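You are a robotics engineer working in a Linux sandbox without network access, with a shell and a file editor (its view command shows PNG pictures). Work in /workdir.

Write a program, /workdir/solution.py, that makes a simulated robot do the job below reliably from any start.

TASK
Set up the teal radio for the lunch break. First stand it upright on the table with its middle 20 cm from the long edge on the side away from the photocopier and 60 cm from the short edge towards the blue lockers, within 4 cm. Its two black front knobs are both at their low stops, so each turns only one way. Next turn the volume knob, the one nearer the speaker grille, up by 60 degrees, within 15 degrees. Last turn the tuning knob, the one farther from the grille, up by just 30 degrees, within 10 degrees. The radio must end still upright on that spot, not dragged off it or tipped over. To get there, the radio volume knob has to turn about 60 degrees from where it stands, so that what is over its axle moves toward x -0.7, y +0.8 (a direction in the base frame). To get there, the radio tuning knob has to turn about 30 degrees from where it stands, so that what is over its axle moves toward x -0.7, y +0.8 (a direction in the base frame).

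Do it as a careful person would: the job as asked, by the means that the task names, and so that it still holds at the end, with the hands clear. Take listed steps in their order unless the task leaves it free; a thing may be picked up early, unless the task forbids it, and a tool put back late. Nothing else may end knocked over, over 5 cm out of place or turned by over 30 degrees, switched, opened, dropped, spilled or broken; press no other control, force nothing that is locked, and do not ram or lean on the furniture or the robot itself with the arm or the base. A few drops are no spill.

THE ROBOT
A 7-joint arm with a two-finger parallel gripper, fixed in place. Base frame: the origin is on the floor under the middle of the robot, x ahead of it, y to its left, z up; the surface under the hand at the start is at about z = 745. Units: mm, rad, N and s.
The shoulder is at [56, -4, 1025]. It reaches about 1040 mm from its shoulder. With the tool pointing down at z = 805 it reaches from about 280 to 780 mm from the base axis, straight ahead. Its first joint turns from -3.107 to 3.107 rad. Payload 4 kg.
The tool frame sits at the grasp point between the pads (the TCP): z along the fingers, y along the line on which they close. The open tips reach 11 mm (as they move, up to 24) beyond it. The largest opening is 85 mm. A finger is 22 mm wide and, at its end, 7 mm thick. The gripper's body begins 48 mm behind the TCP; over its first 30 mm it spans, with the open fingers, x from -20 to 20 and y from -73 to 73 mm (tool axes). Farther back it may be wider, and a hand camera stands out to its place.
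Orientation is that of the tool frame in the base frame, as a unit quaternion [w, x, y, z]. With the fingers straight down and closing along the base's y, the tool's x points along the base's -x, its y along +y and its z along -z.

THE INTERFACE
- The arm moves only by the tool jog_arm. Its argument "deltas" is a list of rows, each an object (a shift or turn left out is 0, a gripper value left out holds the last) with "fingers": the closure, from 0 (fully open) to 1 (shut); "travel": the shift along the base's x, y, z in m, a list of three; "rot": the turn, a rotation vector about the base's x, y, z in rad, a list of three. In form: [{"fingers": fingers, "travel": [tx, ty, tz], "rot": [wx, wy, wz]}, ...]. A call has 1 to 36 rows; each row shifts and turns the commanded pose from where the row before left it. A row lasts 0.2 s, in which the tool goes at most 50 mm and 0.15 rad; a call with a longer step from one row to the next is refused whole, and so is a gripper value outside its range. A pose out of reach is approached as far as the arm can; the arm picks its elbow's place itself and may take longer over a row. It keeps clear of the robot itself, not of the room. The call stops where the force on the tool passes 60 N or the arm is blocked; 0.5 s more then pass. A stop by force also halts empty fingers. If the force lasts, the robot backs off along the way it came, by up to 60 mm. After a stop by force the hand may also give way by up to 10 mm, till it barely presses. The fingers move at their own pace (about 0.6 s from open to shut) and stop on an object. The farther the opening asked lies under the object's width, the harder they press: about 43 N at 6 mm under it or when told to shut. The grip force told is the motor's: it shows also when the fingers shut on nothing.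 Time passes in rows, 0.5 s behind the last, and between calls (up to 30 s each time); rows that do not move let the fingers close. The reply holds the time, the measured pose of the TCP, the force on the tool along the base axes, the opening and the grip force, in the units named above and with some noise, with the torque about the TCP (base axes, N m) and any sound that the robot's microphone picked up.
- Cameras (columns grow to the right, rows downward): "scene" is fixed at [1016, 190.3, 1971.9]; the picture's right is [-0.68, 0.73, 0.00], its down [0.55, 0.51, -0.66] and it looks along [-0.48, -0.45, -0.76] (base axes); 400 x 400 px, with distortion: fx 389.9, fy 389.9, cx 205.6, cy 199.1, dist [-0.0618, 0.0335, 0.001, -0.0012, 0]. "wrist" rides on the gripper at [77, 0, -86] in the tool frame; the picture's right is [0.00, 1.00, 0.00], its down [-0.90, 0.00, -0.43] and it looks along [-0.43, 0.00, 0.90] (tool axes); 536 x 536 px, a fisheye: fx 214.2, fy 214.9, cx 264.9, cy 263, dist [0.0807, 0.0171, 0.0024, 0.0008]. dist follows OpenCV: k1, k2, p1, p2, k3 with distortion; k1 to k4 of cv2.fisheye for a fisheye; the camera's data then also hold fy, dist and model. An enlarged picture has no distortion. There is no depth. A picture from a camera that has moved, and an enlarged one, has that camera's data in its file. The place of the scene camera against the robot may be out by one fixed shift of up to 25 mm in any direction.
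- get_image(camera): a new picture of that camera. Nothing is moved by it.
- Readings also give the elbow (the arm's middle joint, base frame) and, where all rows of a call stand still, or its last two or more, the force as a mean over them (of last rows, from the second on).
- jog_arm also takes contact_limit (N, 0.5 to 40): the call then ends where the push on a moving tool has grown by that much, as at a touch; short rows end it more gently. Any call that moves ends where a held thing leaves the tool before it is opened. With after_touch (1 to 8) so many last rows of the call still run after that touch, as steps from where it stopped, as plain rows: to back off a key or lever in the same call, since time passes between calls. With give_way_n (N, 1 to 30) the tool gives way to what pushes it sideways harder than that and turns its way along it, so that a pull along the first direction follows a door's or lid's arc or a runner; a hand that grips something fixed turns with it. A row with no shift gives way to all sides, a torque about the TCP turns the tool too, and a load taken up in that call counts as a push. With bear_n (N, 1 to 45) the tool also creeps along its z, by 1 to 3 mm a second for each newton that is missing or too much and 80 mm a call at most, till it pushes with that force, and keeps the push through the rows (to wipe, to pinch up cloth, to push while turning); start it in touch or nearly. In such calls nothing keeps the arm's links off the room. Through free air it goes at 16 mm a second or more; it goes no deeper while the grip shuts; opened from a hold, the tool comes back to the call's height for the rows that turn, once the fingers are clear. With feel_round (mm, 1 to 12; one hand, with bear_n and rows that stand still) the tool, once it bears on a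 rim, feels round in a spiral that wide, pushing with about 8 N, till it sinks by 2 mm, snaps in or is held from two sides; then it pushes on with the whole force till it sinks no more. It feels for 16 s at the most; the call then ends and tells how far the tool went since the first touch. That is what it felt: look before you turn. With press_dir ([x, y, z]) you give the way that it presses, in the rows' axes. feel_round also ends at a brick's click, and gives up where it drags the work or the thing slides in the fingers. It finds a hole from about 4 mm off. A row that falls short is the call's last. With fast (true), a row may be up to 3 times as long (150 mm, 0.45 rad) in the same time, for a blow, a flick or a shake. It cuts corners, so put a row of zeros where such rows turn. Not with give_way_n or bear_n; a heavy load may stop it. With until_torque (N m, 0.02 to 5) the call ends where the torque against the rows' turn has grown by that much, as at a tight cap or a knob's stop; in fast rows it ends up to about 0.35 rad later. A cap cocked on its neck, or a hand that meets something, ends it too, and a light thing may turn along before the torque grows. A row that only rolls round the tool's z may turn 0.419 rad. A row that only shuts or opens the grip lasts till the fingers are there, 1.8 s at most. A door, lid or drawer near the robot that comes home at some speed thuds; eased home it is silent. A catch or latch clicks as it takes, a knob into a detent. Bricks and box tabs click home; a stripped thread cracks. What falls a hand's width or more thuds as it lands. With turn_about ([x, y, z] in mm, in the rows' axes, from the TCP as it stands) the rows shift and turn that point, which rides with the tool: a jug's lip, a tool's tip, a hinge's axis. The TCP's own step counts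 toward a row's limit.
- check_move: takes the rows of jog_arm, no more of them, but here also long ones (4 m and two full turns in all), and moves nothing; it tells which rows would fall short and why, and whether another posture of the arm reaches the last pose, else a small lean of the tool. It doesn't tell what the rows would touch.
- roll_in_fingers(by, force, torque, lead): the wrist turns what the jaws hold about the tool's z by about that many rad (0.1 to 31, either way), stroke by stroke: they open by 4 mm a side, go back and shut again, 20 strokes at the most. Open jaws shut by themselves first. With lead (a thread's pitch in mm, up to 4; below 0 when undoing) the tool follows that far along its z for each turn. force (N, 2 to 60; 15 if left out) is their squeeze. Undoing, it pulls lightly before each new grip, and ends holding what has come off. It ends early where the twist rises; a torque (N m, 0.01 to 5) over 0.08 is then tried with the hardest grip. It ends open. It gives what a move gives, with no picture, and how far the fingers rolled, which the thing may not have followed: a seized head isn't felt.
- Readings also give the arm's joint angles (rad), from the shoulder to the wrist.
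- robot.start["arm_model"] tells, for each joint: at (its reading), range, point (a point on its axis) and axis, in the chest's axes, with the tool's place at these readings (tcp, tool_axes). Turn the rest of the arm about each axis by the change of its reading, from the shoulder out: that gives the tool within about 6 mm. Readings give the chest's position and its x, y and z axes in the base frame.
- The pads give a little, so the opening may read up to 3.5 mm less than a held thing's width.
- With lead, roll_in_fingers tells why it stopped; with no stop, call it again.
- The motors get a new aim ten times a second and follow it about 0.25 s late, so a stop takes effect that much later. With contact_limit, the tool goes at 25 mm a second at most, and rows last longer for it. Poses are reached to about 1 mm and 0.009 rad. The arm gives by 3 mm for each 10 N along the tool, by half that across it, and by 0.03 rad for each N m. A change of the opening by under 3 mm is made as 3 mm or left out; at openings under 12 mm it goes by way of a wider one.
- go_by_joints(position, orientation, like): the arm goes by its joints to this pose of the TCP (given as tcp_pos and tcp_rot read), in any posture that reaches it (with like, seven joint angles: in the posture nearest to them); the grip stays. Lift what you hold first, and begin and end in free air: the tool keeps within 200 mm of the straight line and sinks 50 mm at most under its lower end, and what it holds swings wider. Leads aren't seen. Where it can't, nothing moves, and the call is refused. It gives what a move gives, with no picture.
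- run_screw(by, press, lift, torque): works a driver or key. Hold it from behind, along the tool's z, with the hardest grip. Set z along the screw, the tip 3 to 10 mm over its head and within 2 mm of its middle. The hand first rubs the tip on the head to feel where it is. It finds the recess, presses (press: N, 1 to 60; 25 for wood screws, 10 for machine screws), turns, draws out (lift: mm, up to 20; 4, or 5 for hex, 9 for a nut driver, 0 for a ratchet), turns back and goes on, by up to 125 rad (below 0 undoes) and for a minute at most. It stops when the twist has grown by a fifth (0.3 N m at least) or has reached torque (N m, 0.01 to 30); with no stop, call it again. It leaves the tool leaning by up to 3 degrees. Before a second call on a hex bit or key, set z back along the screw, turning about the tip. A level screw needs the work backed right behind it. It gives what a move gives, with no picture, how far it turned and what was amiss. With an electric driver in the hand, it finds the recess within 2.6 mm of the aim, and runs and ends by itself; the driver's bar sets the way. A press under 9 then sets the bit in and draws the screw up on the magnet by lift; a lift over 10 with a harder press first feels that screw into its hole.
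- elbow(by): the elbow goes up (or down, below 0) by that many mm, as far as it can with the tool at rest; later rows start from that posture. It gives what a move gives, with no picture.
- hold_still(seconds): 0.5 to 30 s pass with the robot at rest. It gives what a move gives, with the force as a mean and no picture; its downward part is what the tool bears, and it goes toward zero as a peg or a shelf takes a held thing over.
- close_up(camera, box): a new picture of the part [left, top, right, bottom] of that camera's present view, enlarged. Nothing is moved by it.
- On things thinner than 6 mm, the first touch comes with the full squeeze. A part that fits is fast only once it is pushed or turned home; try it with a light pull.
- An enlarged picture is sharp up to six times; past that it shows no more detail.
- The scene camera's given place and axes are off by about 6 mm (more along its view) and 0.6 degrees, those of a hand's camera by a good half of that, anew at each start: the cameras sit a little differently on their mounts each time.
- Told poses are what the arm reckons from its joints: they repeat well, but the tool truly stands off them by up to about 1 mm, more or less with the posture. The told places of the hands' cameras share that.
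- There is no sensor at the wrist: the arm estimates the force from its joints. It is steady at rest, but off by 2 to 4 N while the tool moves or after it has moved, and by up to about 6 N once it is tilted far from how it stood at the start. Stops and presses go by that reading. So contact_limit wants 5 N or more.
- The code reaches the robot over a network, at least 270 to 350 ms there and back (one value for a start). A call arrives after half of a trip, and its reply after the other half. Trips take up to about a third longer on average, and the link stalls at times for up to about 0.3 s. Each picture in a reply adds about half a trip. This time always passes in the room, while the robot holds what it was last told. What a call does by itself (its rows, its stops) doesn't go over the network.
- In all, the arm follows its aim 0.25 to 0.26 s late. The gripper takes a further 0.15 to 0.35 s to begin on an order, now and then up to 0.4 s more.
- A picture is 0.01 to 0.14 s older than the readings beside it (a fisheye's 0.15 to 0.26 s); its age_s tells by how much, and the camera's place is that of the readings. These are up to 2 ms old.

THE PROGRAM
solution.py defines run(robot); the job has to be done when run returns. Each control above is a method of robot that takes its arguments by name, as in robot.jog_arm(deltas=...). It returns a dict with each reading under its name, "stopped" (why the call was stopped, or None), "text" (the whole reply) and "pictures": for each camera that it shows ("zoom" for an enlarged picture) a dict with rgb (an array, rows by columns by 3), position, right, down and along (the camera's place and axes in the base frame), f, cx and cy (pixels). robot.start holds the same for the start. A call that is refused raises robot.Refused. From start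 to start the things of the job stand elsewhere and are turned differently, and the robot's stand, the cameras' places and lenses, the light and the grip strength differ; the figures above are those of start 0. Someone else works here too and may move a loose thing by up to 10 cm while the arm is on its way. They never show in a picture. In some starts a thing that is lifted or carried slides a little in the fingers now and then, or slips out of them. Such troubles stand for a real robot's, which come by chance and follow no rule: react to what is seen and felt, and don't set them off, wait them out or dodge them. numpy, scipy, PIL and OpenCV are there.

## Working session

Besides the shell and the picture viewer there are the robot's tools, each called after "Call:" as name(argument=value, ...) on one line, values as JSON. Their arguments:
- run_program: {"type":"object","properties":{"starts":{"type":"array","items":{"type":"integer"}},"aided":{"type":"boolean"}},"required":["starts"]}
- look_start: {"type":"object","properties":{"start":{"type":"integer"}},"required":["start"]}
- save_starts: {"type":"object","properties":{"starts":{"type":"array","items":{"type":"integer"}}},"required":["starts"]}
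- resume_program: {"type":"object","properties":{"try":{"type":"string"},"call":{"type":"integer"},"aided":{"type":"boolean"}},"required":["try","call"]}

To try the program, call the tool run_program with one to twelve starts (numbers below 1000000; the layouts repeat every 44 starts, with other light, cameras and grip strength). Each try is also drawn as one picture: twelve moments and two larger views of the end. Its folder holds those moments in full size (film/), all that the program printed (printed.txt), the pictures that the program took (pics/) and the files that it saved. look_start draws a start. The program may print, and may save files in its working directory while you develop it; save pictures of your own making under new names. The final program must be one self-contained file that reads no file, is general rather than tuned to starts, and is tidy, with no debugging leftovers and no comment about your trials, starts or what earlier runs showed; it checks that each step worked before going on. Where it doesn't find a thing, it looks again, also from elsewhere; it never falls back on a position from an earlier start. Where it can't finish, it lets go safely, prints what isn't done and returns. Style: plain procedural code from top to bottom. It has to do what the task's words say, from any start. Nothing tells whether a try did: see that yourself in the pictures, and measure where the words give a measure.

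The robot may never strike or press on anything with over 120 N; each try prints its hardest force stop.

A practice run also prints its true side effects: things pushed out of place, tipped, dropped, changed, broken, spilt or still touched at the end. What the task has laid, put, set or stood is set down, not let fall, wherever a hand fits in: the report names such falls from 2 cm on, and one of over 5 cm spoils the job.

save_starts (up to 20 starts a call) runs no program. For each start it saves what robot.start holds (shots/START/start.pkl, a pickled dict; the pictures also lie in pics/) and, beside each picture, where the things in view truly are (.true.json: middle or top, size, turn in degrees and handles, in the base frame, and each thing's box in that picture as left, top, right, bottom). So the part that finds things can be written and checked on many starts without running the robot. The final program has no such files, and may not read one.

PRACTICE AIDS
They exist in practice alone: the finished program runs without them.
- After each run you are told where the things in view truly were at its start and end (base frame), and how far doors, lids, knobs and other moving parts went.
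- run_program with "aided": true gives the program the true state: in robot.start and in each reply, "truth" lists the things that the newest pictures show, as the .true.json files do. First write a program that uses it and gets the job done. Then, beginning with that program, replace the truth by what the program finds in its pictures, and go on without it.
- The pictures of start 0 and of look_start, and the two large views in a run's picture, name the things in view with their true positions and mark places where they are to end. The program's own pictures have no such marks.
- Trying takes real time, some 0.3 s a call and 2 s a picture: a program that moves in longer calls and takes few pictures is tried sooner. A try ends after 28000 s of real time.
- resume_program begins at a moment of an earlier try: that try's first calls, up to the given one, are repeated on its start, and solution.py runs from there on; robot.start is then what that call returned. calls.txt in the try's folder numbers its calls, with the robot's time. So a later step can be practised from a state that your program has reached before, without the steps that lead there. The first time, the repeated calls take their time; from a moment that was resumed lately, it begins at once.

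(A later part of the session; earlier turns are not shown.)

Call:
run_program(starts=[200,201,202,203,204,205,206,207,208,209,210,211])

```text
start 200: the program ran to its end; ended at 107 s after 71 calls; force stops 0; side effects: none; picture: runs/014_start200/film.png
truly, at the start (base frame, mm): radio middle [283.0, -498.0, 841.0], turned -170.0 degrees; lunch table top [100.0, -650.0, 745.0], turned -90.0 degrees; radio volume knob middle [223.0, -456.0, 801.0], turned to 0.0 degrees (shut 0.0, open 270.0); radio tuning knob middle [177.0, -464.0, 801.0], turned to 0.0 degrees (shut 0.0, open 270.0); sugar pourer middle [0.0, -690.0, 812.0], turned -90.0 degrees; salt shaker middle [100.0, -670.0, 789.0], turned -90.0 degrees; pepper mill middle [180.0, -680.0, 835.0], turned -90.0 degrees; empty cherry can middle [-320.0, -350.0, 806.0], turned -40.0 degrees
truly, at the end (base frame, mm): radio middle [100.0, -452.0, 841.0], turned -90.0 degrees; lunch table top [100.0, -650.0, 745.0], turned -90.0 degrees; radio volume knob middle [49.0, -504.0, 801.0], turned to 59.5 degrees (shut 0.0, open 270.0); radio tuning knob middle [49.0, -550.0, 801.0], turned to 29.9 degrees (shut 0.0, open 270.0); pepper mill middle [180.0, -680.0, 835.0], turned -90.0 degrees; salt shaker middle [100.0, -670.0, 789.0], turned -90.0 degrees; sugar pourer middle [0.0, -690.0, 812.0], turned -90.0 degrees
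truly, parts that move: radio volume knob turns from 0 (shut) to 270 (open) degrees: 0 at the start, 0 to 59.5 on the way, 59.5 at the end; radio tuning knob turns from 0 (shut) to 270 (open) degrees: 0 at the start, 0 to 30.1 on the way, 29.9 at the end; label maker h key slides from 0 (shut) to 2 (open) mm: -0 at the start, -0 to -0 on the way, -0 at the end; label maker j key slides from 0 (shut) to 2 (open) mm: -0 at the start, -0 to -0 on the way, -0 at the end; label maker k key slides from 0 (shut) to 2 (open) mm: -0 at the start, -0 to -0 on the way, -0 at the end; label maker l key slides from 0 (shut) to 2 (open) mm: -0 at the start, -0 to -0 on the way, -0 at the end; label maker v key slides from 0 (shut) to 2 (open) mm: -0 at the start, -0 to -0 on the way, -0 at the end; label maker c key slides from 0 (shut) to 2 (open) mm: -0 at the start, -0 to -0 on the way, -0 at the end
The radio stands on its spot, with both knobs turned up.

start 201: the program ran to its end; ended at 105 s after 64 calls; force stops 0; side effects: none; picture: runs/014_start201/film.png
truly, at the start (base frame, mm): radio middle [259.0, -435.0, 841.0], turned 89.0 degrees; lunch table top [150.0, -650.0, 745.0], turned -90.0 degrees; radio volume knob middle [311.0, -383.0, 801.0], turned to 0.0 degrees (shut 0.0, open 270.0); radio tuning knob middle [311.0, -337.0, 801.0], turned to 0.0 degrees (shut 0.0, open 270.0); sugar pourer middle [50.0, -690.0, 812.0], turned -90.0 degrees; salt shaker middle [150.0, -670.0, 789.0], turned -90.0 degrees; pepper mill middle [230.0, -680.0, 835.0], turned -90.0 degrees; empty cherry can middle [-270.0, -350.0, 806.0], turned -40.0 degrees; label maker middle [-313.0, -515.0, 776.0], turned -90.0 degrees
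truly, at the end (base frame, mm): radio middle [152.0, -443.0, 841.0], turned -91.0 degrees; lunch table top [150.0, -650.0, 745.0], turned -90.0 degrees; radio volume knob middle [100.0, -494.0, 801.0], turned to 60.4 degrees (shut 0.0, open 270.0); radio tuning knob middle [99.0, -541.0, 801.0], turned to 30.6 degrees (shut 0.0, open 270.0); pepper mill middle [230.0, -680.0, 835.0], turned -90.0 degrees; salt shaker middle [150.0, -670.0, 789.0], turned -90.0 degrees; sugar pourer middle [50.0, -690.0, 812.0], turned -90.0 degrees
truly, parts that move: radio volume knob turns from 0 (shut) to 270 (open) degrees: 0 at the start, 0 to 60.7 on the way, 60.4 at the end; radio tuning knob turns from 0 (shut) to 270 (open) degrees: 0 at the start, 0 to 30.6 on the way, 30.6 at the end; label maker j key slides from 0 (shut) to 2 (open) mm: -0 at the start, -0 to -0 on the way, -0 at the end; label maker k key slides from 0 (shut) to 2 (open) mm: -0 at the start, -0 to -0 on the way, -0 at the end; label maker l key slides from 0 (shut) to 2 (open) mm: -0 at the start, -0 to -0 on the way, -0 at the end; label maker v key slides from 0 (shut) to 2 (open) mm: -0 at the start, -0 to -0 on the way, -0 at the end; label maker c key slides from 0 (shut) to 2 (open) mm: -0 at the start, -0 to -0 on the way, -0 at the end; label maker b key slides from 0 (shut) to 2 (open) mm: -0 at the start, -0 to -0 on the way, -0 at the end
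The radio stands on its spot, with both knobs turned up.

start 202: the program ran to its end; ended at 101 s after 60 calls; force stops 0; side effects: none; picture: runs/014_start202/film.png
truly, at the start (base frame, mm): radio middle [358.0, -473.0, 841.0], turned -164.0 degrees; lunch table top [200.0, -650.0, 745.0], turned -90.0 degrees; radio volume knob middle [294.0, -437.0, 801.0], turned to 0.0 degrees (shut 0.0, open 270.0); radio tuning knob middle [249.0, -450.0, 801.0], turned to 0.0 degrees (shut 0.0, open 270.0); empty lime can middle [600.0, -370.0, 806.0], turned -90.0 degrees; pepper mill middle [280.0, -680.0, 835.0], turned -90.0 degrees
truly, at the end (base frame, mm): radio middle [202.0, -456.0, 841.0], turned -90.0 degrees; lunch table top [200.0, -650.0, 745.0], turned -90.0 degrees; radio volume knob middle [150.0, -508.0, 801.0], turned to 59.5 degrees (shut 0.0, open 270.0); radio tuning knob middle [151.0, -555.0, 801.0], turned to 30.1 degrees (shut 0.0, open 270.0); pepper mill middle [280.0, -680.0, 835.0], turned -90.0 degrees; salt shaker middle [200.0, -670.0, 789.0], turned -90.0 degrees; sugar pourer middle [100.0, -690.0, 812.0], turned -90.0 degrees
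truly, parts that move: radio volume knob turns from 0 (shut) to 270 (open) degrees: 0 at the start, 0 to 59.5 on the way, 59.5 at the end; radio tuning knob turns from 0 (shut) to 270 (open) degrees: 0 at the start, 0 to 30.2 on the way, 30.1 at the end; label maker g key slides from 0 (shut) to 2 (open) mm: -0 at the start, -0 to -0 on the way, -0 at the end; label maker h key slides from 0 (shut) to 2 (open) mm: -0 at the start, -0 to -0 on the way, -0 at the end; label maker j key slides from 0 (shut) to 2 (open) mm: -0 at the start, -0 to -0 on the way, -0 at the end; label maker k key slides from 0 (shut) to 2 (open) mm: -0 at the start, -0 to -0 on the way, -0 at the end; label maker l key slides from 0 (shut) to 2 (open) mm: -0 at the start, -0 to -0 on the way, -0 at the end; label maker v key slides from 0 (shut) to 2 (open) mm: -0 at the start, -0 to -0 on the way, -0 at the end
The radio stands on its spot, with both knobs turned up.

start 203: the program ran to its end; ended at 95 s after 59 calls; force stops 0; side effects: none; picture: runs/014_start203/film.png
truly, at the start (base frame, mm): radio middle [295.0, -494.0, 841.0], turned -47.0 degrees; lunch table top [100.0, -650.0, 745.0], turned -90.0 degrees; radio volume knob middle [293.0, -567.0, 801.0], turned to 0.0 degrees (shut 0.0, open 270.0); radio tuning knob middle [324.0, -601.0, 801.0], turned to 0.0 degrees (shut 0.0, open 270.0); empty cherry can middle [-320.0, -350.0, 806.0], turned -40.0 degrees; label maker q key middle [-348.0, -425.0, 774.0], slid to -0.0 (shut 0.0, open 2.0); label maker w key middle [-348.0, -445.0, 774.0], slid to -0.0 (shut 0.0, open 2.0); label maker e key middle [-348.0, -465.0, 774.0], slid to -0.0 (shut 0.0, open 2.0); label maker a key middle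 [-368.0, -435.0, 774.0], slid to -0.0 (shut 0.0, open 2.0); label maker r key middle [-348.0, -485.0, 774.0], slid to -0.0 (shut 0.0, open 2.0); label maker s key middle [-368.0, -455.0, 774.0], slid to -0.0 (shut 0.0, open 2.0); label maker t key middle [-348.0, -505.0, 774.0], slid to -0.0 (shut 0.0, open 2.0); label maker d key middle [-368.0, -475.0, 774.0], slid to -0.0 (shut 0.0, open 2.0); label maker y key middle [-348.0, -525.0, 774.0], slid to -0.0 (shut 0.0, open 2.0); label maker f key middle [-368.0, -495.0, 774.0], slid to -0.0 (shut 0.0, open 2.0); label maker z key middle [-388.0, -455.0, 774.0], slid to -0.0 (shut 0.0, open 2.0)
truly, at the end (base frame, mm): radio middle [105.0, -450.0, 841.0], turned -91.0 degrees; lunch table top [100.0, -650.0, 745.0], turned -90.0 degrees; radio volume knob middle [53.0, -501.0, 801.0], turned to 60.7 degrees (shut 0.0, open 270.0); radio tuning knob middle [53.0, -548.0, 801.0], turned to 31.1 degrees (shut 0.0, open 270.0); pepper mill middle [180.0, -680.0, 835.0], turned -90.0 degrees; salt shaker middle [100.0, -670.0, 789.0], turned -90.0 degrees; sugar pourer middle [0.0, -690.0, 812.0], turned -90.0 degrees
truly, parts that move: radio volume knob turns from 0 (shut) to 270 (open) degrees: 0 at the start, 0 to 60.8 on the way, 60.7 at the end; radio tuning knob turns from 0 (shut) to 270 (open) degrees: 0 at the start, 0 to 31.1 on the way, 31.1 at the end; label maker q key slides from 0 (shut) to 2 (open) mm: -0 at the start, -0 to -0 on the way, -0 at the end; label maker w key slides from 0 (shut) to 2 (open) mm: -0 at the start, -0 to -0 on the way, -0 at the end; label maker e key slides from 0 (shut) to 2 (open) mm: -0 at the start, -0 to -0 on the way, -0 at the end; label maker a key slides from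 0 (shut) to 2 (open) mm: -0 at the start, -0 to -0 on the way, -0 at the end; label maker r key slides from 0 (shut) to 2 (open) mm: -0 at the start, -0 to -0 on the way, -0 at the end; label maker s key slides from 0 (shut) to 2 (open) mm: -0 at the start, -0 to -0 on the way, -0 at the end
The radio stands on its spot, with both knobs turned up.

start 204: the program ran to its end; ended at 94 s after 61 calls; force stops 0; side effects: none; picture: runs/014_start204/film.png
truly, at the start (base frame, mm): radio middle [353.0, -560.0, 841.0], turned -102.0 degrees; lunch table top [150.0, -600.0, 745.0], turned -90.0 degrees; radio volume knob middle [292.0, -601.0, 801.0], turned to 0.0 degrees (shut 0.0, open 270.0); radio tuning knob middle [283.0, -647.0, 801.0], turned to 0.0 degrees (shut 0.0, open 270.0); pepper mill middle [230.0, -630.0, 835.0], turned -90.0 degrees; salt shaker middle [150.0, -620.0, 789.0], turned -90.0 degrees; sugar pourer middle [50.0, -640.0, 812.0], turned -90.0 degrees; empty lime can middle [550.0, -320.0, 806.0], turned -90.0 degrees; bread roll middle [505.0, -650.0, 772.0]; orange mug middle [350.0, -789.0, 793.0], turned -90.0 degrees; paper cup middle [620.0, -500.0, 790.0], turned -90.0 degrees
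truly, at the end (base frame, mm): radio middle [147.0, -405.0, 841.0], turned -89.0 degrees; lunch table top [150.0, -600.0, 745.0], turned -90.0 degrees; radio volume knob middle [96.0, -457.0, 801.0], turned to 59.7 degrees (shut 0.0, open 270.0); radio tuning knob middle [96.0, -504.0, 801.0], turned to 29.7 degrees (shut 0.0, open 270.0); pepper mill middle [230.0, -630.0, 835.0], turned -90.0 degrees; salt shaker middle [150.0, -620.0, 789.0], turned -90.0 degrees; sugar pourer middle [50.0, -640.0, 812.0], turned -90.0 degrees
truly, parts that move: radio volume knob turns from 0 (shut) to 270 (open) degrees: 0 at the start, 0 to 59.7 on the way, 59.7 at the end; radio tuning knob turns from 0 (shut) to 270 (open) degrees: 0 at the start, 0 to 29.7 on the way, 29.7 at the end; label maker t key slides from 0 (shut) to 2 (open) mm: -0 at the start, -0 to -0 on the way, -0 at the end; label maker u key slides from 0 (shut) to 2 (open) mm: -0 at the start, -0 to -0 on the way, -0 at the end; label maker i key slides from 0 (shut) to 2 (open) mm: -0 at the start, -0 to -0 on the way, -0 at the end; label maker o key slides from 0 (shut) to 2 (open) mm: -0 at the start, -0 to -0 on the way, -0 at the end; label maker w key slides from 0 (shut) to 2 (open) mm: -0 at the start, -0 to -0 on the way, -0 at the end; label maker p key slides from 0 (shut) to 2 (open) mm: -0 at the start, -0 to -0 on the way, -0 at the end
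The radio stands on its spot, with both knobs turned up.

start 205: the program ran to its end; ended at 92 s after 60 calls; force stops 0; side effects: none; picture: runs/014_start205/film.png
truly, at the start (base frame, mm): radio middle [279.0, -339.0, 841.0], turned -146.0 degrees; lunch table top [150.0, -650.0, 745.0], turned -90.0 degrees; radio volume knob middle [207.0, -325.0, 801.0], turned to 0.0 degrees (shut 0.0, open 270.0); radio tuning knob middle [168.0, -351.0, 801.0], turned to 0.0 degrees (shut 0.0, open 270.0); empty cherry can middle [-270.0, -350.0, 806.0], turned -40.0 degrees; label maker q key middle [-298.0, -425.0, 774.0], slid to -0.0 (shut 0.0, open 2.0); label maker w key middle [-298.0, -445.0, 774.0], slid to -0.0 (shut 0.0, open 2.0); label maker e key middle [-298.0, -465.0, 774.0], slid to -0.0 (shut 0.0, open 2.0); label maker a key middle [-318.0, -435.0, 774.0], slid to -0.0 (shut 0.0, open 2.0); label maker r key middle [-298.0, -485.0, 774.0], slid to -0.0 (shut 0.0, open 2.0); label maker s key middle [-318.0, -455.0, 774.0], slid to -0.0 (shut 0.0, open 2.0); label maker t key middle [-298.0, -505.0, 774.0], slid to -0.0 (shut 0.0, open 2.0); label maker d key middle [-318.0, -475.0, 774.0], slid to -0.0 (shut 0.0, open 2.0); label maker f key middle [-318.0, -495.0, 774.0], slid to -0.0 (shut 0.0, open 2.0); label maker y key middle [-298.0, -525.0, 774.0], slid to -0.0 (shut 0.0, open 2.0); label maker z key middle [-338.0, -455.0, 774.0], slid to -0.0 (shut 0.0, open 2.0)
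truly, at the end (base frame, mm): radio middle [150.0, -452.0, 841.0], turned -90.0 degrees; lunch table top [150.0, -650.0, 745.0], turned -90.0 degrees; radio volume knob middle [98.0, -504.0, 801.0], turned to 59.9 degrees (shut 0.0, open 270.0); radio tuning knob middle [98.0, -551.0, 801.0], turned to 29.8 degrees (shut 0.0, open 270.0); pepper mill middle [230.0, -680.0, 835.0], turned -90.0 degrees; salt shaker middle [150.0, -670.0, 789.0], turned -90.0 degrees; sugar pourer middle [50.0, -690.0, 812.0], turned -90.0 degrees
truly, parts that move: radio volume knob turns from 0 (shut) to 270 (open) degrees: 0 at the start, 0 to 59.9 on the way, 59.9 at the end; radio tuning knob turns from 0 (shut) to 270 (open) degrees: 0 at the start, 0 to 29.8 on the way, 29.8 at the end; label maker q key slides from 0 (shut) to 2 (open) mm: -0 at the start, -0 to -0 on the way, -0 at the end; label maker w key slides from 0 (shut) to 2 (open) mm: -0 at the start, -0 to -0 on the way, -0 at the end; label maker e key slides from 0 (shut) to 2 (open) mm: -0 at the start, -0 to -0 on the way, -0 at the end; label maker a key slides from 0 (shut) to 2 (open) mm: -0 at the start, -0 to -0 on the way, -0 at the end; label maker r key slides from 0 (shut) to 2 (open) mm: -0 at the start, -0 to -0 on the way, -0 at the end; label maker s key slides from 0 (shut) to 2 (open) mm: -0 at the start, -0 to -0 on the way, -0 at the end
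The radio stands on its spot, with both knobs turned up.

start 206: the program ran to its end; ended at 102 s after 62 calls; force stops 0; side effects: none; picture: runs/014_start206/film.png
truly, at the start (base frame, mm): radio middle [373.0, -520.0, 841.0], turned -24.0 degrees; lunch table top [150.0, -650.0, 745.0], turned -90.0 degrees; radio volume knob middle [399.0, -588.0, 801.0], turned to 0.0 degrees (shut 0.0, open 270.0); radio tuning knob middle [442.0, -608.0, 801.0], turned to 0.0 degrees (shut 0.0, open 270.0); empty lime can middle [550.0, -370.0, 806.0], turned -90.0 degrees
truly, at the end (base frame, mm): radio middle [141.0, -450.0, 841.0], turned -91.0 degrees; lunch table top [150.0, -650.0, 745.0], turned -90.0 degrees; radio volume knob middle [89.0, -502.0, 801.0], turned to 60.1 degrees (shut 0.0, open 270.0); radio tuning knob middle [88.0, -548.0, 801.0], turned to 30.6 degrees (shut 0.0, open 270.0); pepper mill middle [230.0, -680.0, 835.0], turned -90.0 degrees; salt shaker middle [150.0, -670.0, 789.0], turned -90.0 degrees; sugar pourer middle [50.0, -690.0, 812.0], turned -90.0 degrees
truly, parts that move: radio volume knob turns from 0 (shut) to 270 (open) degrees: 0 at the start, 0 to 60.1 on the way, 60.1 at the end; radio tuning knob turns from 0 (shut) to 270 (open) degrees: 0 at the start, 0 to 30.6 on the way, 30.6 at the end; label maker t key slides from 0 (shut) to 2 (open) mm: -0 at the start, -0 to -0 on the way, -0 at the end; label maker y key slides from 0 (shut) to 2 (open) mm: -0 at the start, -0 to -0 on the way, -0 at the end; label maker r key slides from 0 (shut) to 2 (open) mm: -0 at the start, -0 to -0 on the way, -0 at the end; label maker u key slides from 0 (shut) to 2 (open) mm: -0 at the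 start, -0 to -0 on the way, -0 at the end; label maker e key slides from 0 (shut) to 2 (open) mm: -0 at the start, -0 to -0 on the way, -0 at the end; label maker i key slides from 0 (shut) to 2 (open) mm: -0 at the start, -0 to -0 on the way, -0 at the end
The radio stands on its spot, with both knobs turned up.

start 207: the program ran to its end; ended at 109 s after 74 calls; force stops 0; side effects: none; picture: runs/014_start207/film.png
truly, at the start (base frame, mm): radio middle [438.0, -430.0, 841.0], turned -87.0 degrees; lunch table top [150.0, -650.0, 745.0], turned -90.0 degrees; radio volume knob middle [389.0, -485.0, 801.0], turned to 0.0 degrees (shut 0.0, open 270.0); radio tuning knob middle [392.0, -532.0, 801.0], turned to 0.0 degrees (shut 0.0, open 270.0); empty cherry can middle [-270.0, -350.0, 806.0], turned -40.0 degrees; sugar pourer middle [50.0, -690.0, 812.0], turned -90.0 degrees; salt shaker middle [150.0, -670.0, 789.0], turned -90.0 degrees; label maker q key middle [-298.0, -425.0, 774.0], slid to -0.0 (shut 0.0, open 2.0); pepper mill middle [230.0, -680.0, 835.0], turned -90.0 degrees; label maker w key middle [-298.0, -445.0, 774.0], slid to -0.0 (shut 0.0, open 2.0); label maker e key middle [-298.0, -465.0, 774.0], slid to -0.0 (shut 0.0, open 2.0); label maker r key middle [-298.0, -485.0, 774.0], slid to -0.0 (shut 0.0, open 2.0)
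truly, at the end (base frame, mm): radio middle [143.0, -454.0, 841.0], turned -91.0 degrees; lunch table top [150.0, -650.0, 745.0], turned -90.0 degrees; radio volume knob middle [91.0, -505.0, 801.0], turned to 60.0 degrees (shut 0.0, open 270.0); radio tuning knob middle [90.0, -552.0, 801.0], turned to 30.1 degrees (shut 0.0, open 270.0); pepper mill middle [230.0, -680.0, 835.0], turned -90.0 degrees; salt shaker middle [150.0, -670.0, 789.0], turned -90.0 degrees; sugar pourer middle [50.0, -690.0, 812.0], turned -90.0 degrees
truly, parts that move: radio volume knob turns from 0 (shut) to 270 (open) degrees: 0 at the start, 0 to 60 on the way, 60 at the end; radio tuning knob turns from 0 (shut) to 270 (open) degrees: 0 at the start, 0 to 30.1 on the way, 30.1 at the end; label maker q key slides from 0 (shut) to 2 (open) mm: -0 at the start, -0 to -0 on the way, -0 at the end; label maker w key slides from 0 (shut) to 2 (open) mm: -0 at the start, -0 to -0 on the way, -0 at the end; label maker e key slides from 0 (shut) to 2 (open) mm: -0 at the start, -0 to -0 on the way, -0 at the end; label maker r key slides from 0 (shut) to 2 (open) mm: -0 at the start, -0 to -0 on the way, -0 at the end; label maker y key slides from 0 (shut) to 2 (open) mm: -0 at the start, -0 to -0 on the way, -0 at the end; label maker t key slides from 0 (shut) to 2 (open) mm: -0 at the start, -0 to -0 on the way, -0 at the end
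The radio stands on its spot, with both knobs turned up.

start 208: the program ran to its end; ended at 97 s after 62 calls; force stops 0; side effects: none; picture: runs/014_start208/film.png
truly, at the start (base frame, mm): radio middle [184.0, -407.0, 841.0], turned 52.0 degrees; lunch table top [100.0, -700.0, 745.0], turned -90.0 degrees; radio volume knob middle [256.0, -397.0, 801.0], turned to 0.0 degrees (shut 0.0, open 270.0); pepper mill middle [180.0, -730.0, 835.0], turned -90.0 degrees; salt shaker middle [100.0, -720.0, 789.0], turned -90.0 degrees; sugar pourer middle [0.0, -740.0, 812.0], turned -90.0 degrees; empty lime can middle [500.0, -420.0, 806.0], turned -90.0 degrees
truly, at the end (base frame, mm): radio middle [97.0, -504.0, 841.0], turned -89.0 degrees; lunch table top [100.0, -700.0, 745.0], turned -90.0 degrees; radio volume knob middle [46.0, -557.0, 801.0], turned to 61.2 degrees (shut 0.0, open 270.0); radio tuning knob middle [46.0, -604.0, 801.0], turned to 29.8 degrees (shut 0.0, open 270.0); pepper mill middle [180.0, -730.0, 835.0], turned -90.0 degrees; salt shaker middle [100.0, -720.0, 789.0], turned -90.0 degrees; sugar pourer middle [0.0, -740.0, 812.0], turned -90.0 degrees
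truly, parts that move: radio volume knob turns from 0 (shut) to 270 (open) degrees: 0 at the start, 0 to 61.3 on the way, 61.2 at the end; radio tuning knob turns from 0 (shut) to 270 (open) degrees: 0 at the start, 0 to 29.8 on the way, 29.8 at the end; label maker g key slides from 0 (shut) to 2 (open) mm: -0 at the start, -0 to -0 on the way, -0 at the end; label maker h key slides from 0 (shut) to 2 (open) mm: -0 at the start, -0 to -0 on the way, -0 at the end; label maker j key slides from 0 (shut) to 2 (open) mm: -0 at the start, -0 to -0 on the way, -0 at the end; label maker k key slides from 0 (shut) to 2 (open) mm: -0 at the start, -0 to -0 on the way, -0 at the end; label maker l key slides from 0 (shut) to 2 (open) mm: -0 at the start, -0 to -0 on the way, -0 at the end; label maker v key slides from 0 (shut) to 2 (open) mm: -0 at the start, -0 to -0 on the way, -0 at the end
The radio stands on its spot, with both knobs turned up.

start 209: the program ran to its end; ended at 94 s after 59 calls; force stops 0; side effects: none; picture: runs/014_start209/film.png
truly, at the start (base frame, mm): radio middle [200.0, -405.0, 841.0], turned -65.0 degrees; lunch table top [150.0, -650.0, 745.0], turned -90.0 degrees; radio volume knob middle [176.0, -474.0, 801.0], turned to 0.0 degrees (shut 0.0, open 270.0); radio tuning knob middle [196.0, -516.0, 801.0], turned to 0.0 degrees (shut 0.0, open 270.0); empty lime can middle [550.0, -370.0, 806.0], turned -90.0 degrees
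truly, at the end (base frame, mm): radio middle [145.0, -452.0, 841.0], turned -90.0 degrees; lunch table top [150.0, -650.0, 745.0], turned -90.0 degrees; radio volume knob middle [93.0, -504.0, 801.0], turned to 60.1 degrees (shut 0.0, open 270.0); radio tuning knob middle [93.0, -551.0, 801.0], turned to 31.1 degrees (shut 0.0, open 270.0); pepper mill middle [230.0, -680.0, 835.0], turned -90.0 degrees; salt shaker middle [150.0, -670.0, 789.0], turned -90.0 degrees; sugar pourer middle [50.0, -690.0, 812.0], turned -90.0 degrees
truly, parts that move: radio volume knob turns from 0 (shut) to 270 (open) degrees: 0 at the start, 0 to 60.2 on the way, 60.1 at the end; radio tuning knob turns from 0 (shut) to 270 (open) degrees: 0 at the start, 0 to 31.1 on the way, 31.1 at the end; label maker y key slides from 0 (shut) to 2 (open) mm: -0 at the start, -0 to -0 on the way, -0 at the end; label maker t key slides from 0 (shut) to 2 (open) mm: -0 at the start, -0 to -0 on the way, -0 at the end; label maker u key slides from 0 (shut) to 2 (open) mm: -0 at the start, -0 to -0 on the way, -0 at the end; label maker r key slides from 0 (shut) to 2 (open) mm: -0 at the start, -0 to -0 on the way, -0 at the end; label maker i key slides from 0 (shut) to 2 (open) mm: -0 at the start, -0 to -0 on the way, -0 at the end; label maker e key slides from 0 (shut) to 2 (open) mm: -0 at the start, -0 to -0 on the way, -0 at the end
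The radio stands on its spot, with both knobs turned up.

start 210: the program ran to its end; ended at 93 s after 60 calls; force stops 0; side effects: none; picture: runs/014_start210/film.png
truly, at the start (base frame, mm): radio middle [349.0, -448.0, 841.0], turned -145.0 degrees; lunch table top [200.0, -700.0, 745.0], turned -90.0 degrees; radio volume knob middle [277.0, -436.0, 801.0], turned to 0.0 degrees (shut 0.0, open 270.0); radio tuning knob middle [238.0, -463.0, 801.0], turned to 0.0 degrees (shut 0.0, open 270.0); empty cherry can middle [-220.0, -400.0, 806.0], turned -40.0 degrees; label maker q key middle [-248.0, -475.0, 774.0], slid to -0.0 (shut 0.0, open 2.0); label maker w key middle [-248.0, -495.0, 774.0], slid to -0.0 (shut 0.0, open 2.0); label maker e key middle [-248.0, -515.0, 774.0], slid to -0.0 (shut 0.0, open 2.0); label maker r key middle [-248.0, -535.0, 774.0], slid to -0.0 (shut 0.0, open 2.0); label maker t key middle [-248.0, -555.0, 774.0], slid to -0.0 (shut 0.0, open 2.0); label maker a key middle [-268.0, -485.0, 774.0], slid to -0.0 (shut 0.0, open 2.0); label maker s key middle [-268.0, -505.0, 774.0], slid to -0.0 (shut 0.0, open 2.0); label maker y key middle [-248.0, -575.0, 774.0], slid to -0.0 (shut 0.0, open 2.0); label maker d key middle [-268.0, -525.0, 774.0], slid to -0.0 (shut 0.0, open 2.0); label maker middle [-263.0, -565.0, 776.0], turned -90.0 degrees; label maker f key middle [-268.0, -545.0, 774.0], slid to -0.0 (shut 0.0, open 2.0)
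truly, at the end (base frame, mm): radio middle [196.0, -503.0, 841.0], turned -90.0 degrees; lunch table top [200.0, -700.0, 745.0], turned -90.0 degrees; radio volume knob middle [144.0, -555.0, 801.0], turned to 59.7 degrees (shut 0.0, open 270.0); radio tuning knob middle [144.0, -602.0, 801.0], turned to 29.8 degrees (shut 0.0, open 270.0); pepper mill middle [280.0, -730.0, 835.0], turned -90.0 degrees; salt shaker middle [200.0, -720.0, 789.0], turned -90.0 degrees; sugar pourer middle [100.0, -740.0, 812.0], turned -90.0 degrees
truly, parts that move: radio volume knob turns from 0 (shut) to 270 (open) degrees: 0 at the start, 0 to 59.7 on the way, 59.7 at the end; radio tuning knob turns from 0 (shut) to 270 (open) degrees: 0 at the start, 0 to 29.8 on the way, 29.8 at the end; label maker q key slides from 0 (shut) to 2 (open) mm: -0 at the start, -0 to -0 on the way, -0 at the end; label maker w key slides from 0 (shut) to 2 (open) mm: -0 at the start, -0 to -0 on the way, -0 at the end; label maker e key slides from 0 (shut) to 2 (open) mm: -0 at the start, -0 to -0 on the way, -0 at the end; label maker r key slides from 0 (shut) to 2 (open) mm: -0 at the start, -0 to -0 on the way, -0 at the end; label maker t key slides from 0 (shut) to 2 (open) mm: -0 at the start, -0 to -0 on the way, -0 at the end; label maker a key slides from 0 (shut) to 2 (open) mm: -0 at the start, -0 to -0 on the way, -0 at the end
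The radio stands on its spot, with both knobs turned up.

start 211: the program ran to its end; ended at 106 s after 64 calls; force stops 0; side effects: none; picture: runs/014_start211/film.png
truly, at the start (base frame, mm): radio middle [338.0, -529.0, 841.0], turned 93.0 degrees; lunch table top [100.0, -700.0, 745.0], turned -90.0 degrees; radio volume knob middle [387.0, -474.0, 801.0], turned to 0.0 degrees (shut 0.0, open 270.0); radio tuning knob middle [385.0, -428.0, 801.0], turned to 0.0 degrees (shut 0.0, open 270.0); empty lime can middle [500.0, -420.0, 806.0], turned -90.0 degrees; pepper mill middle [180.0, -730.0, 835.0], turned -90.0 degrees; paper cup middle [570.0, -600.0, 790.0], turned -90.0 degrees; salt shaker middle [100.0, -720.0, 789.0], turned -90.0 degrees; bread roll middle [455.0, -750.0, 772.0]
truly, at the end (base frame, mm): radio middle [100.0, -502.0, 841.0], turned -91.0 degrees; lunch table top [100.0, -700.0, 745.0], turned -90.0 degrees; radio volume knob middle [47.0, -552.0, 801.0], turned to 60.2 degrees (shut 0.0, open 270.0); radio tuning knob middle [46.0, -599.0, 801.0], turned to 30.3 degrees (shut 0.0, open 270.0); pepper mill middle [180.0, -730.0, 835.0], turned -90.0 degrees; salt shaker middle [100.0, -720.0, 789.0], turned -90.0 degrees; sugar pourer middle [0.0, -740.0, 812.0], turned -90.0 degrees
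truly, parts that move: radio volume knob turns from 0 (shut) to 270 (open) degrees: 0 at the start, 0 to 60.2 on the way, 60.2 at the end; radio tuning knob turns from 0 (shut) to 270 (open) degrees: 0 at the start, 0 to 30.3 on the way, 30.3 at the end; label maker g key slides from 0 (shut) to 2 (open) mm: -0 at the start, -0 to -0 on the way, -0 at the end; label maker f key slides from 0 (shut) to 2 (open) mm: -0 at the start, -0 to -0 on the way, -0 at the end; label maker h key slides from 0 (shut) to 2 (open) mm: -0 at the start, -0 to -0 on the way, -0 at the end; label maker j key slides from 0 (shut) to 2 (open) mm: -0 at the start, -0 to -0 on the way, -0 at the end; label maker k key slides from 0 (shut) to 2 (open) mm: -0 at the start, -0 to -0 on the way, -0 at the end; label maker l key slides from 0 (shut) to 2 (open) mm: -0 at the start, -0 to -0 on the way, -0 at the end
The radio stands on its spot, with both knobs turned up.
```

View /workdir/runs/014_start207/film.png

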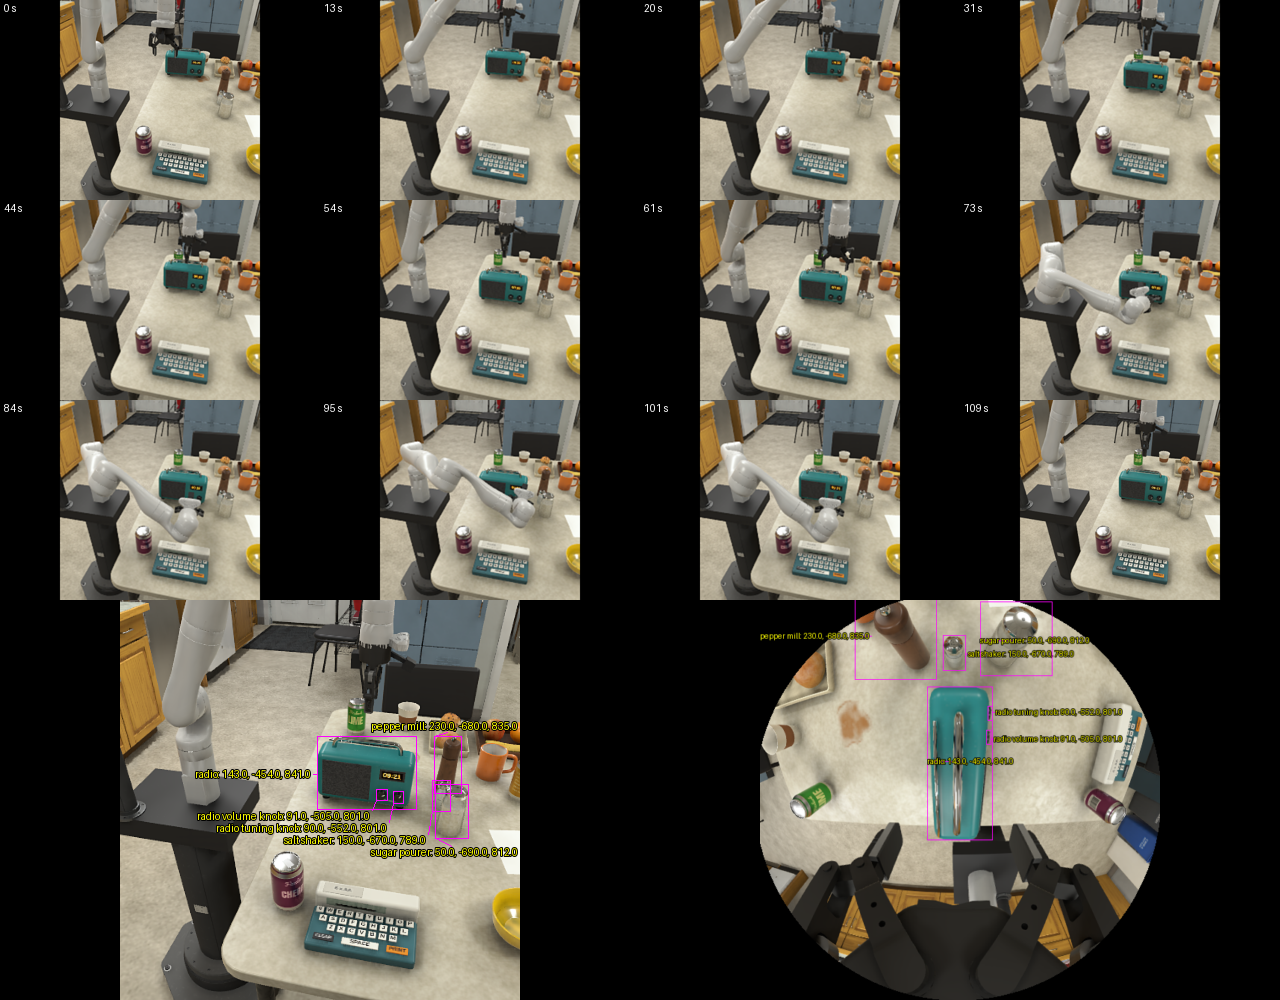

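```bash
cd /workdir && ls runs/014_start207 runs/014_start207/pics | head -80; cut -c1-220 runs/014_start207/calls.txt; echo; cut -c1-220 runs/014_start200/calls.txt | head -50
```

```text
runs/014_start207:
calls.txt
film
film.png
pics
printed.txt
solution.py

runs/014_start207/pics:
000_scene.json
000_scene.png
000_wrist.json
000_wrist.png
002_wrist.json
002_wrist.png
005_wrist.json
005_wrist.png
007_wrist.json
007_wrist.png
010_wrist.json
010_wrist.png
012_wrist.json
012_wrist.png
016_wrist.json
016_wrist.png
026_wrist.json
026_wrist.png
028_wrist.json
028_wrist.png
031_wrist.json
031_wrist.png
034_wrist.json
034_wrist.png
047_wrist.json
047_wrist.png
050_wrist.json
050_wrist.png
052_wrist.json
052_wrist.png
053_zoom.json
053_zoom.png
056_wrist.json
056_wrist.png
057_zoom.json
057_zoom.png
066_wrist.json
066_wrist.png
067_zoom.json
067_zoom.png
070_wrist.json
070_wrist.png
071_zoom.json
071_zoom.png
073_wrist.json
073_wrist.png
074_zoom.json
074_zoom.png
083_wrist.json
083_wrist.png
084_zoom.json
084_zoom.png
087_wrist.json
087_wrist.png
088_zoom.json
088_zoom.png
092_wrist.json
092_wrist.png
1 3.9 s jog_arm
2 4.2 s get_image
3 6.7 s jog_arm
4 7.0 s get_image
5 9.2 s jog_arm
6 9.5 s get_image
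7 12.6 s jog_arm
8 12.9 s get_image
9 14.6 s jog_arm
10 14.9 s get_image
11 16.9 s jog_arm
12 19.5 s jog_arm
13 19.9 s get_image
14 21.9 s jog_arm
15 23.5 s jog_arm
16 25.9 s jog_arm
17 28.0 s jog_arm
18 29.5 s jog_arm
19 31.3 s jog_arm
20 32.3 s jog_arm
21 32.6 s get_image
22 34.2 s jog_arm
23 34.5 s get_image
24 36.3 s jog_arm
25 36.6 s get_image
26 38.4 s jog_arm
27 40.8 s jog_arm
28 41.1 s get_image
29 43.6 s jog_arm
30 45.2 s jog_arm
31 47.6 s jog_arm
32 48.6 s jog_arm
33 50.7 s jog_arm
34 52.6 s jog_arm
35 54.2 s jog_arm
36 55.6 s jog_arm
37 56.7 s jog_arm
38 57.1 s get_image
39 61.3 s jog_arm
40 61.6 s get_image
41 65.0 s jog_arm
42 65.3 s get_image
43 65.8 s close_up
44 67.5 s jog_arm
45 67.8 s get_image
46 68.3 s close_up
47 70.9 s jog_arm
48 73.1 s jog_arm
49 76.8 s jog_arm
50 78.2 s jog_arm
51 79.8 s jog_arm
52 81.8 s jog_arm
53 82.1 s get_image
54 82.6 s close_up
55 83.8 s jog_arm
56 84.1 s get_image
57 84.6 s close_up
58 86.4 s jog_arm
59 86.7 s get_image
60 87.2 s close_up
61 89.8 s jog_arm
62 91.8 s jog_arm
63 94.1 s jog_arm
64 95.5 s jog_arm
65 97.1 s jog_arm
66 98.7 s jog_arm
67 99.0 s get_image
68 99.5 s close_up
69 100.7 s jog_arm
70 101.0 s get_image
71 101.5 s close_up
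72 104.5 s jog_arm
73 108.4 s jog_arm
74 108.7 s get_image

1 3.7 s jog_arm
2 4.0 s get_image
3 6.7 s jog_arm
4 7.0 s get_image
5 9.7 s jog_arm
6 10.0 s get_image
7 15.5 s jog_arm
8 15.8 s get_image
9 17.5 s jog_arm
10 17.8 s get_image
11 19.7 s jog_arm
12 22.3 s jog_arm
13 22.6 s get_image
14 25.1 s jog_arm
15 26.9 s jog_arm
16 28.3 s jog_arm
17 30.1 s jog_arm
18 31.2 s jog_arm
19 31.5 s get_image
20 33.2 s jog_arm
21 33.5 s get_image
22 35.3 s jog_arm
23 37.6 s jog_arm
24 38.0 s get_image
25 40.4 s jog_arm
26 42.2 s jog_arm
27 44.7 s jog_arm
28 47.3 s jog_arm
29 49.1 s jog_arm
30 51.0 s jog_arm
31 52.4 s jog_arm
32 53.8 s jog_arm
33 55.4 s jog_arm
34 56.4 s jog_arm
35 56.8 s get_image
36 60.9 s jog_arm
37 61.2 s get_image
38 64.6 s jog_arm
39 64.9 s get_image
40 65.3 s close_up
41 67.2 s jog_arm
42 67.5 s get_image
43 68.0 s close_up
44 70.6 s jog_arm
45 72.2 s jog_arm
46 75.8 s jog_arm
47 77.0 s jog_arm
48 78.6 s jog_arm
49 80.6 s jog_arm
50 80.9 s get_image
```

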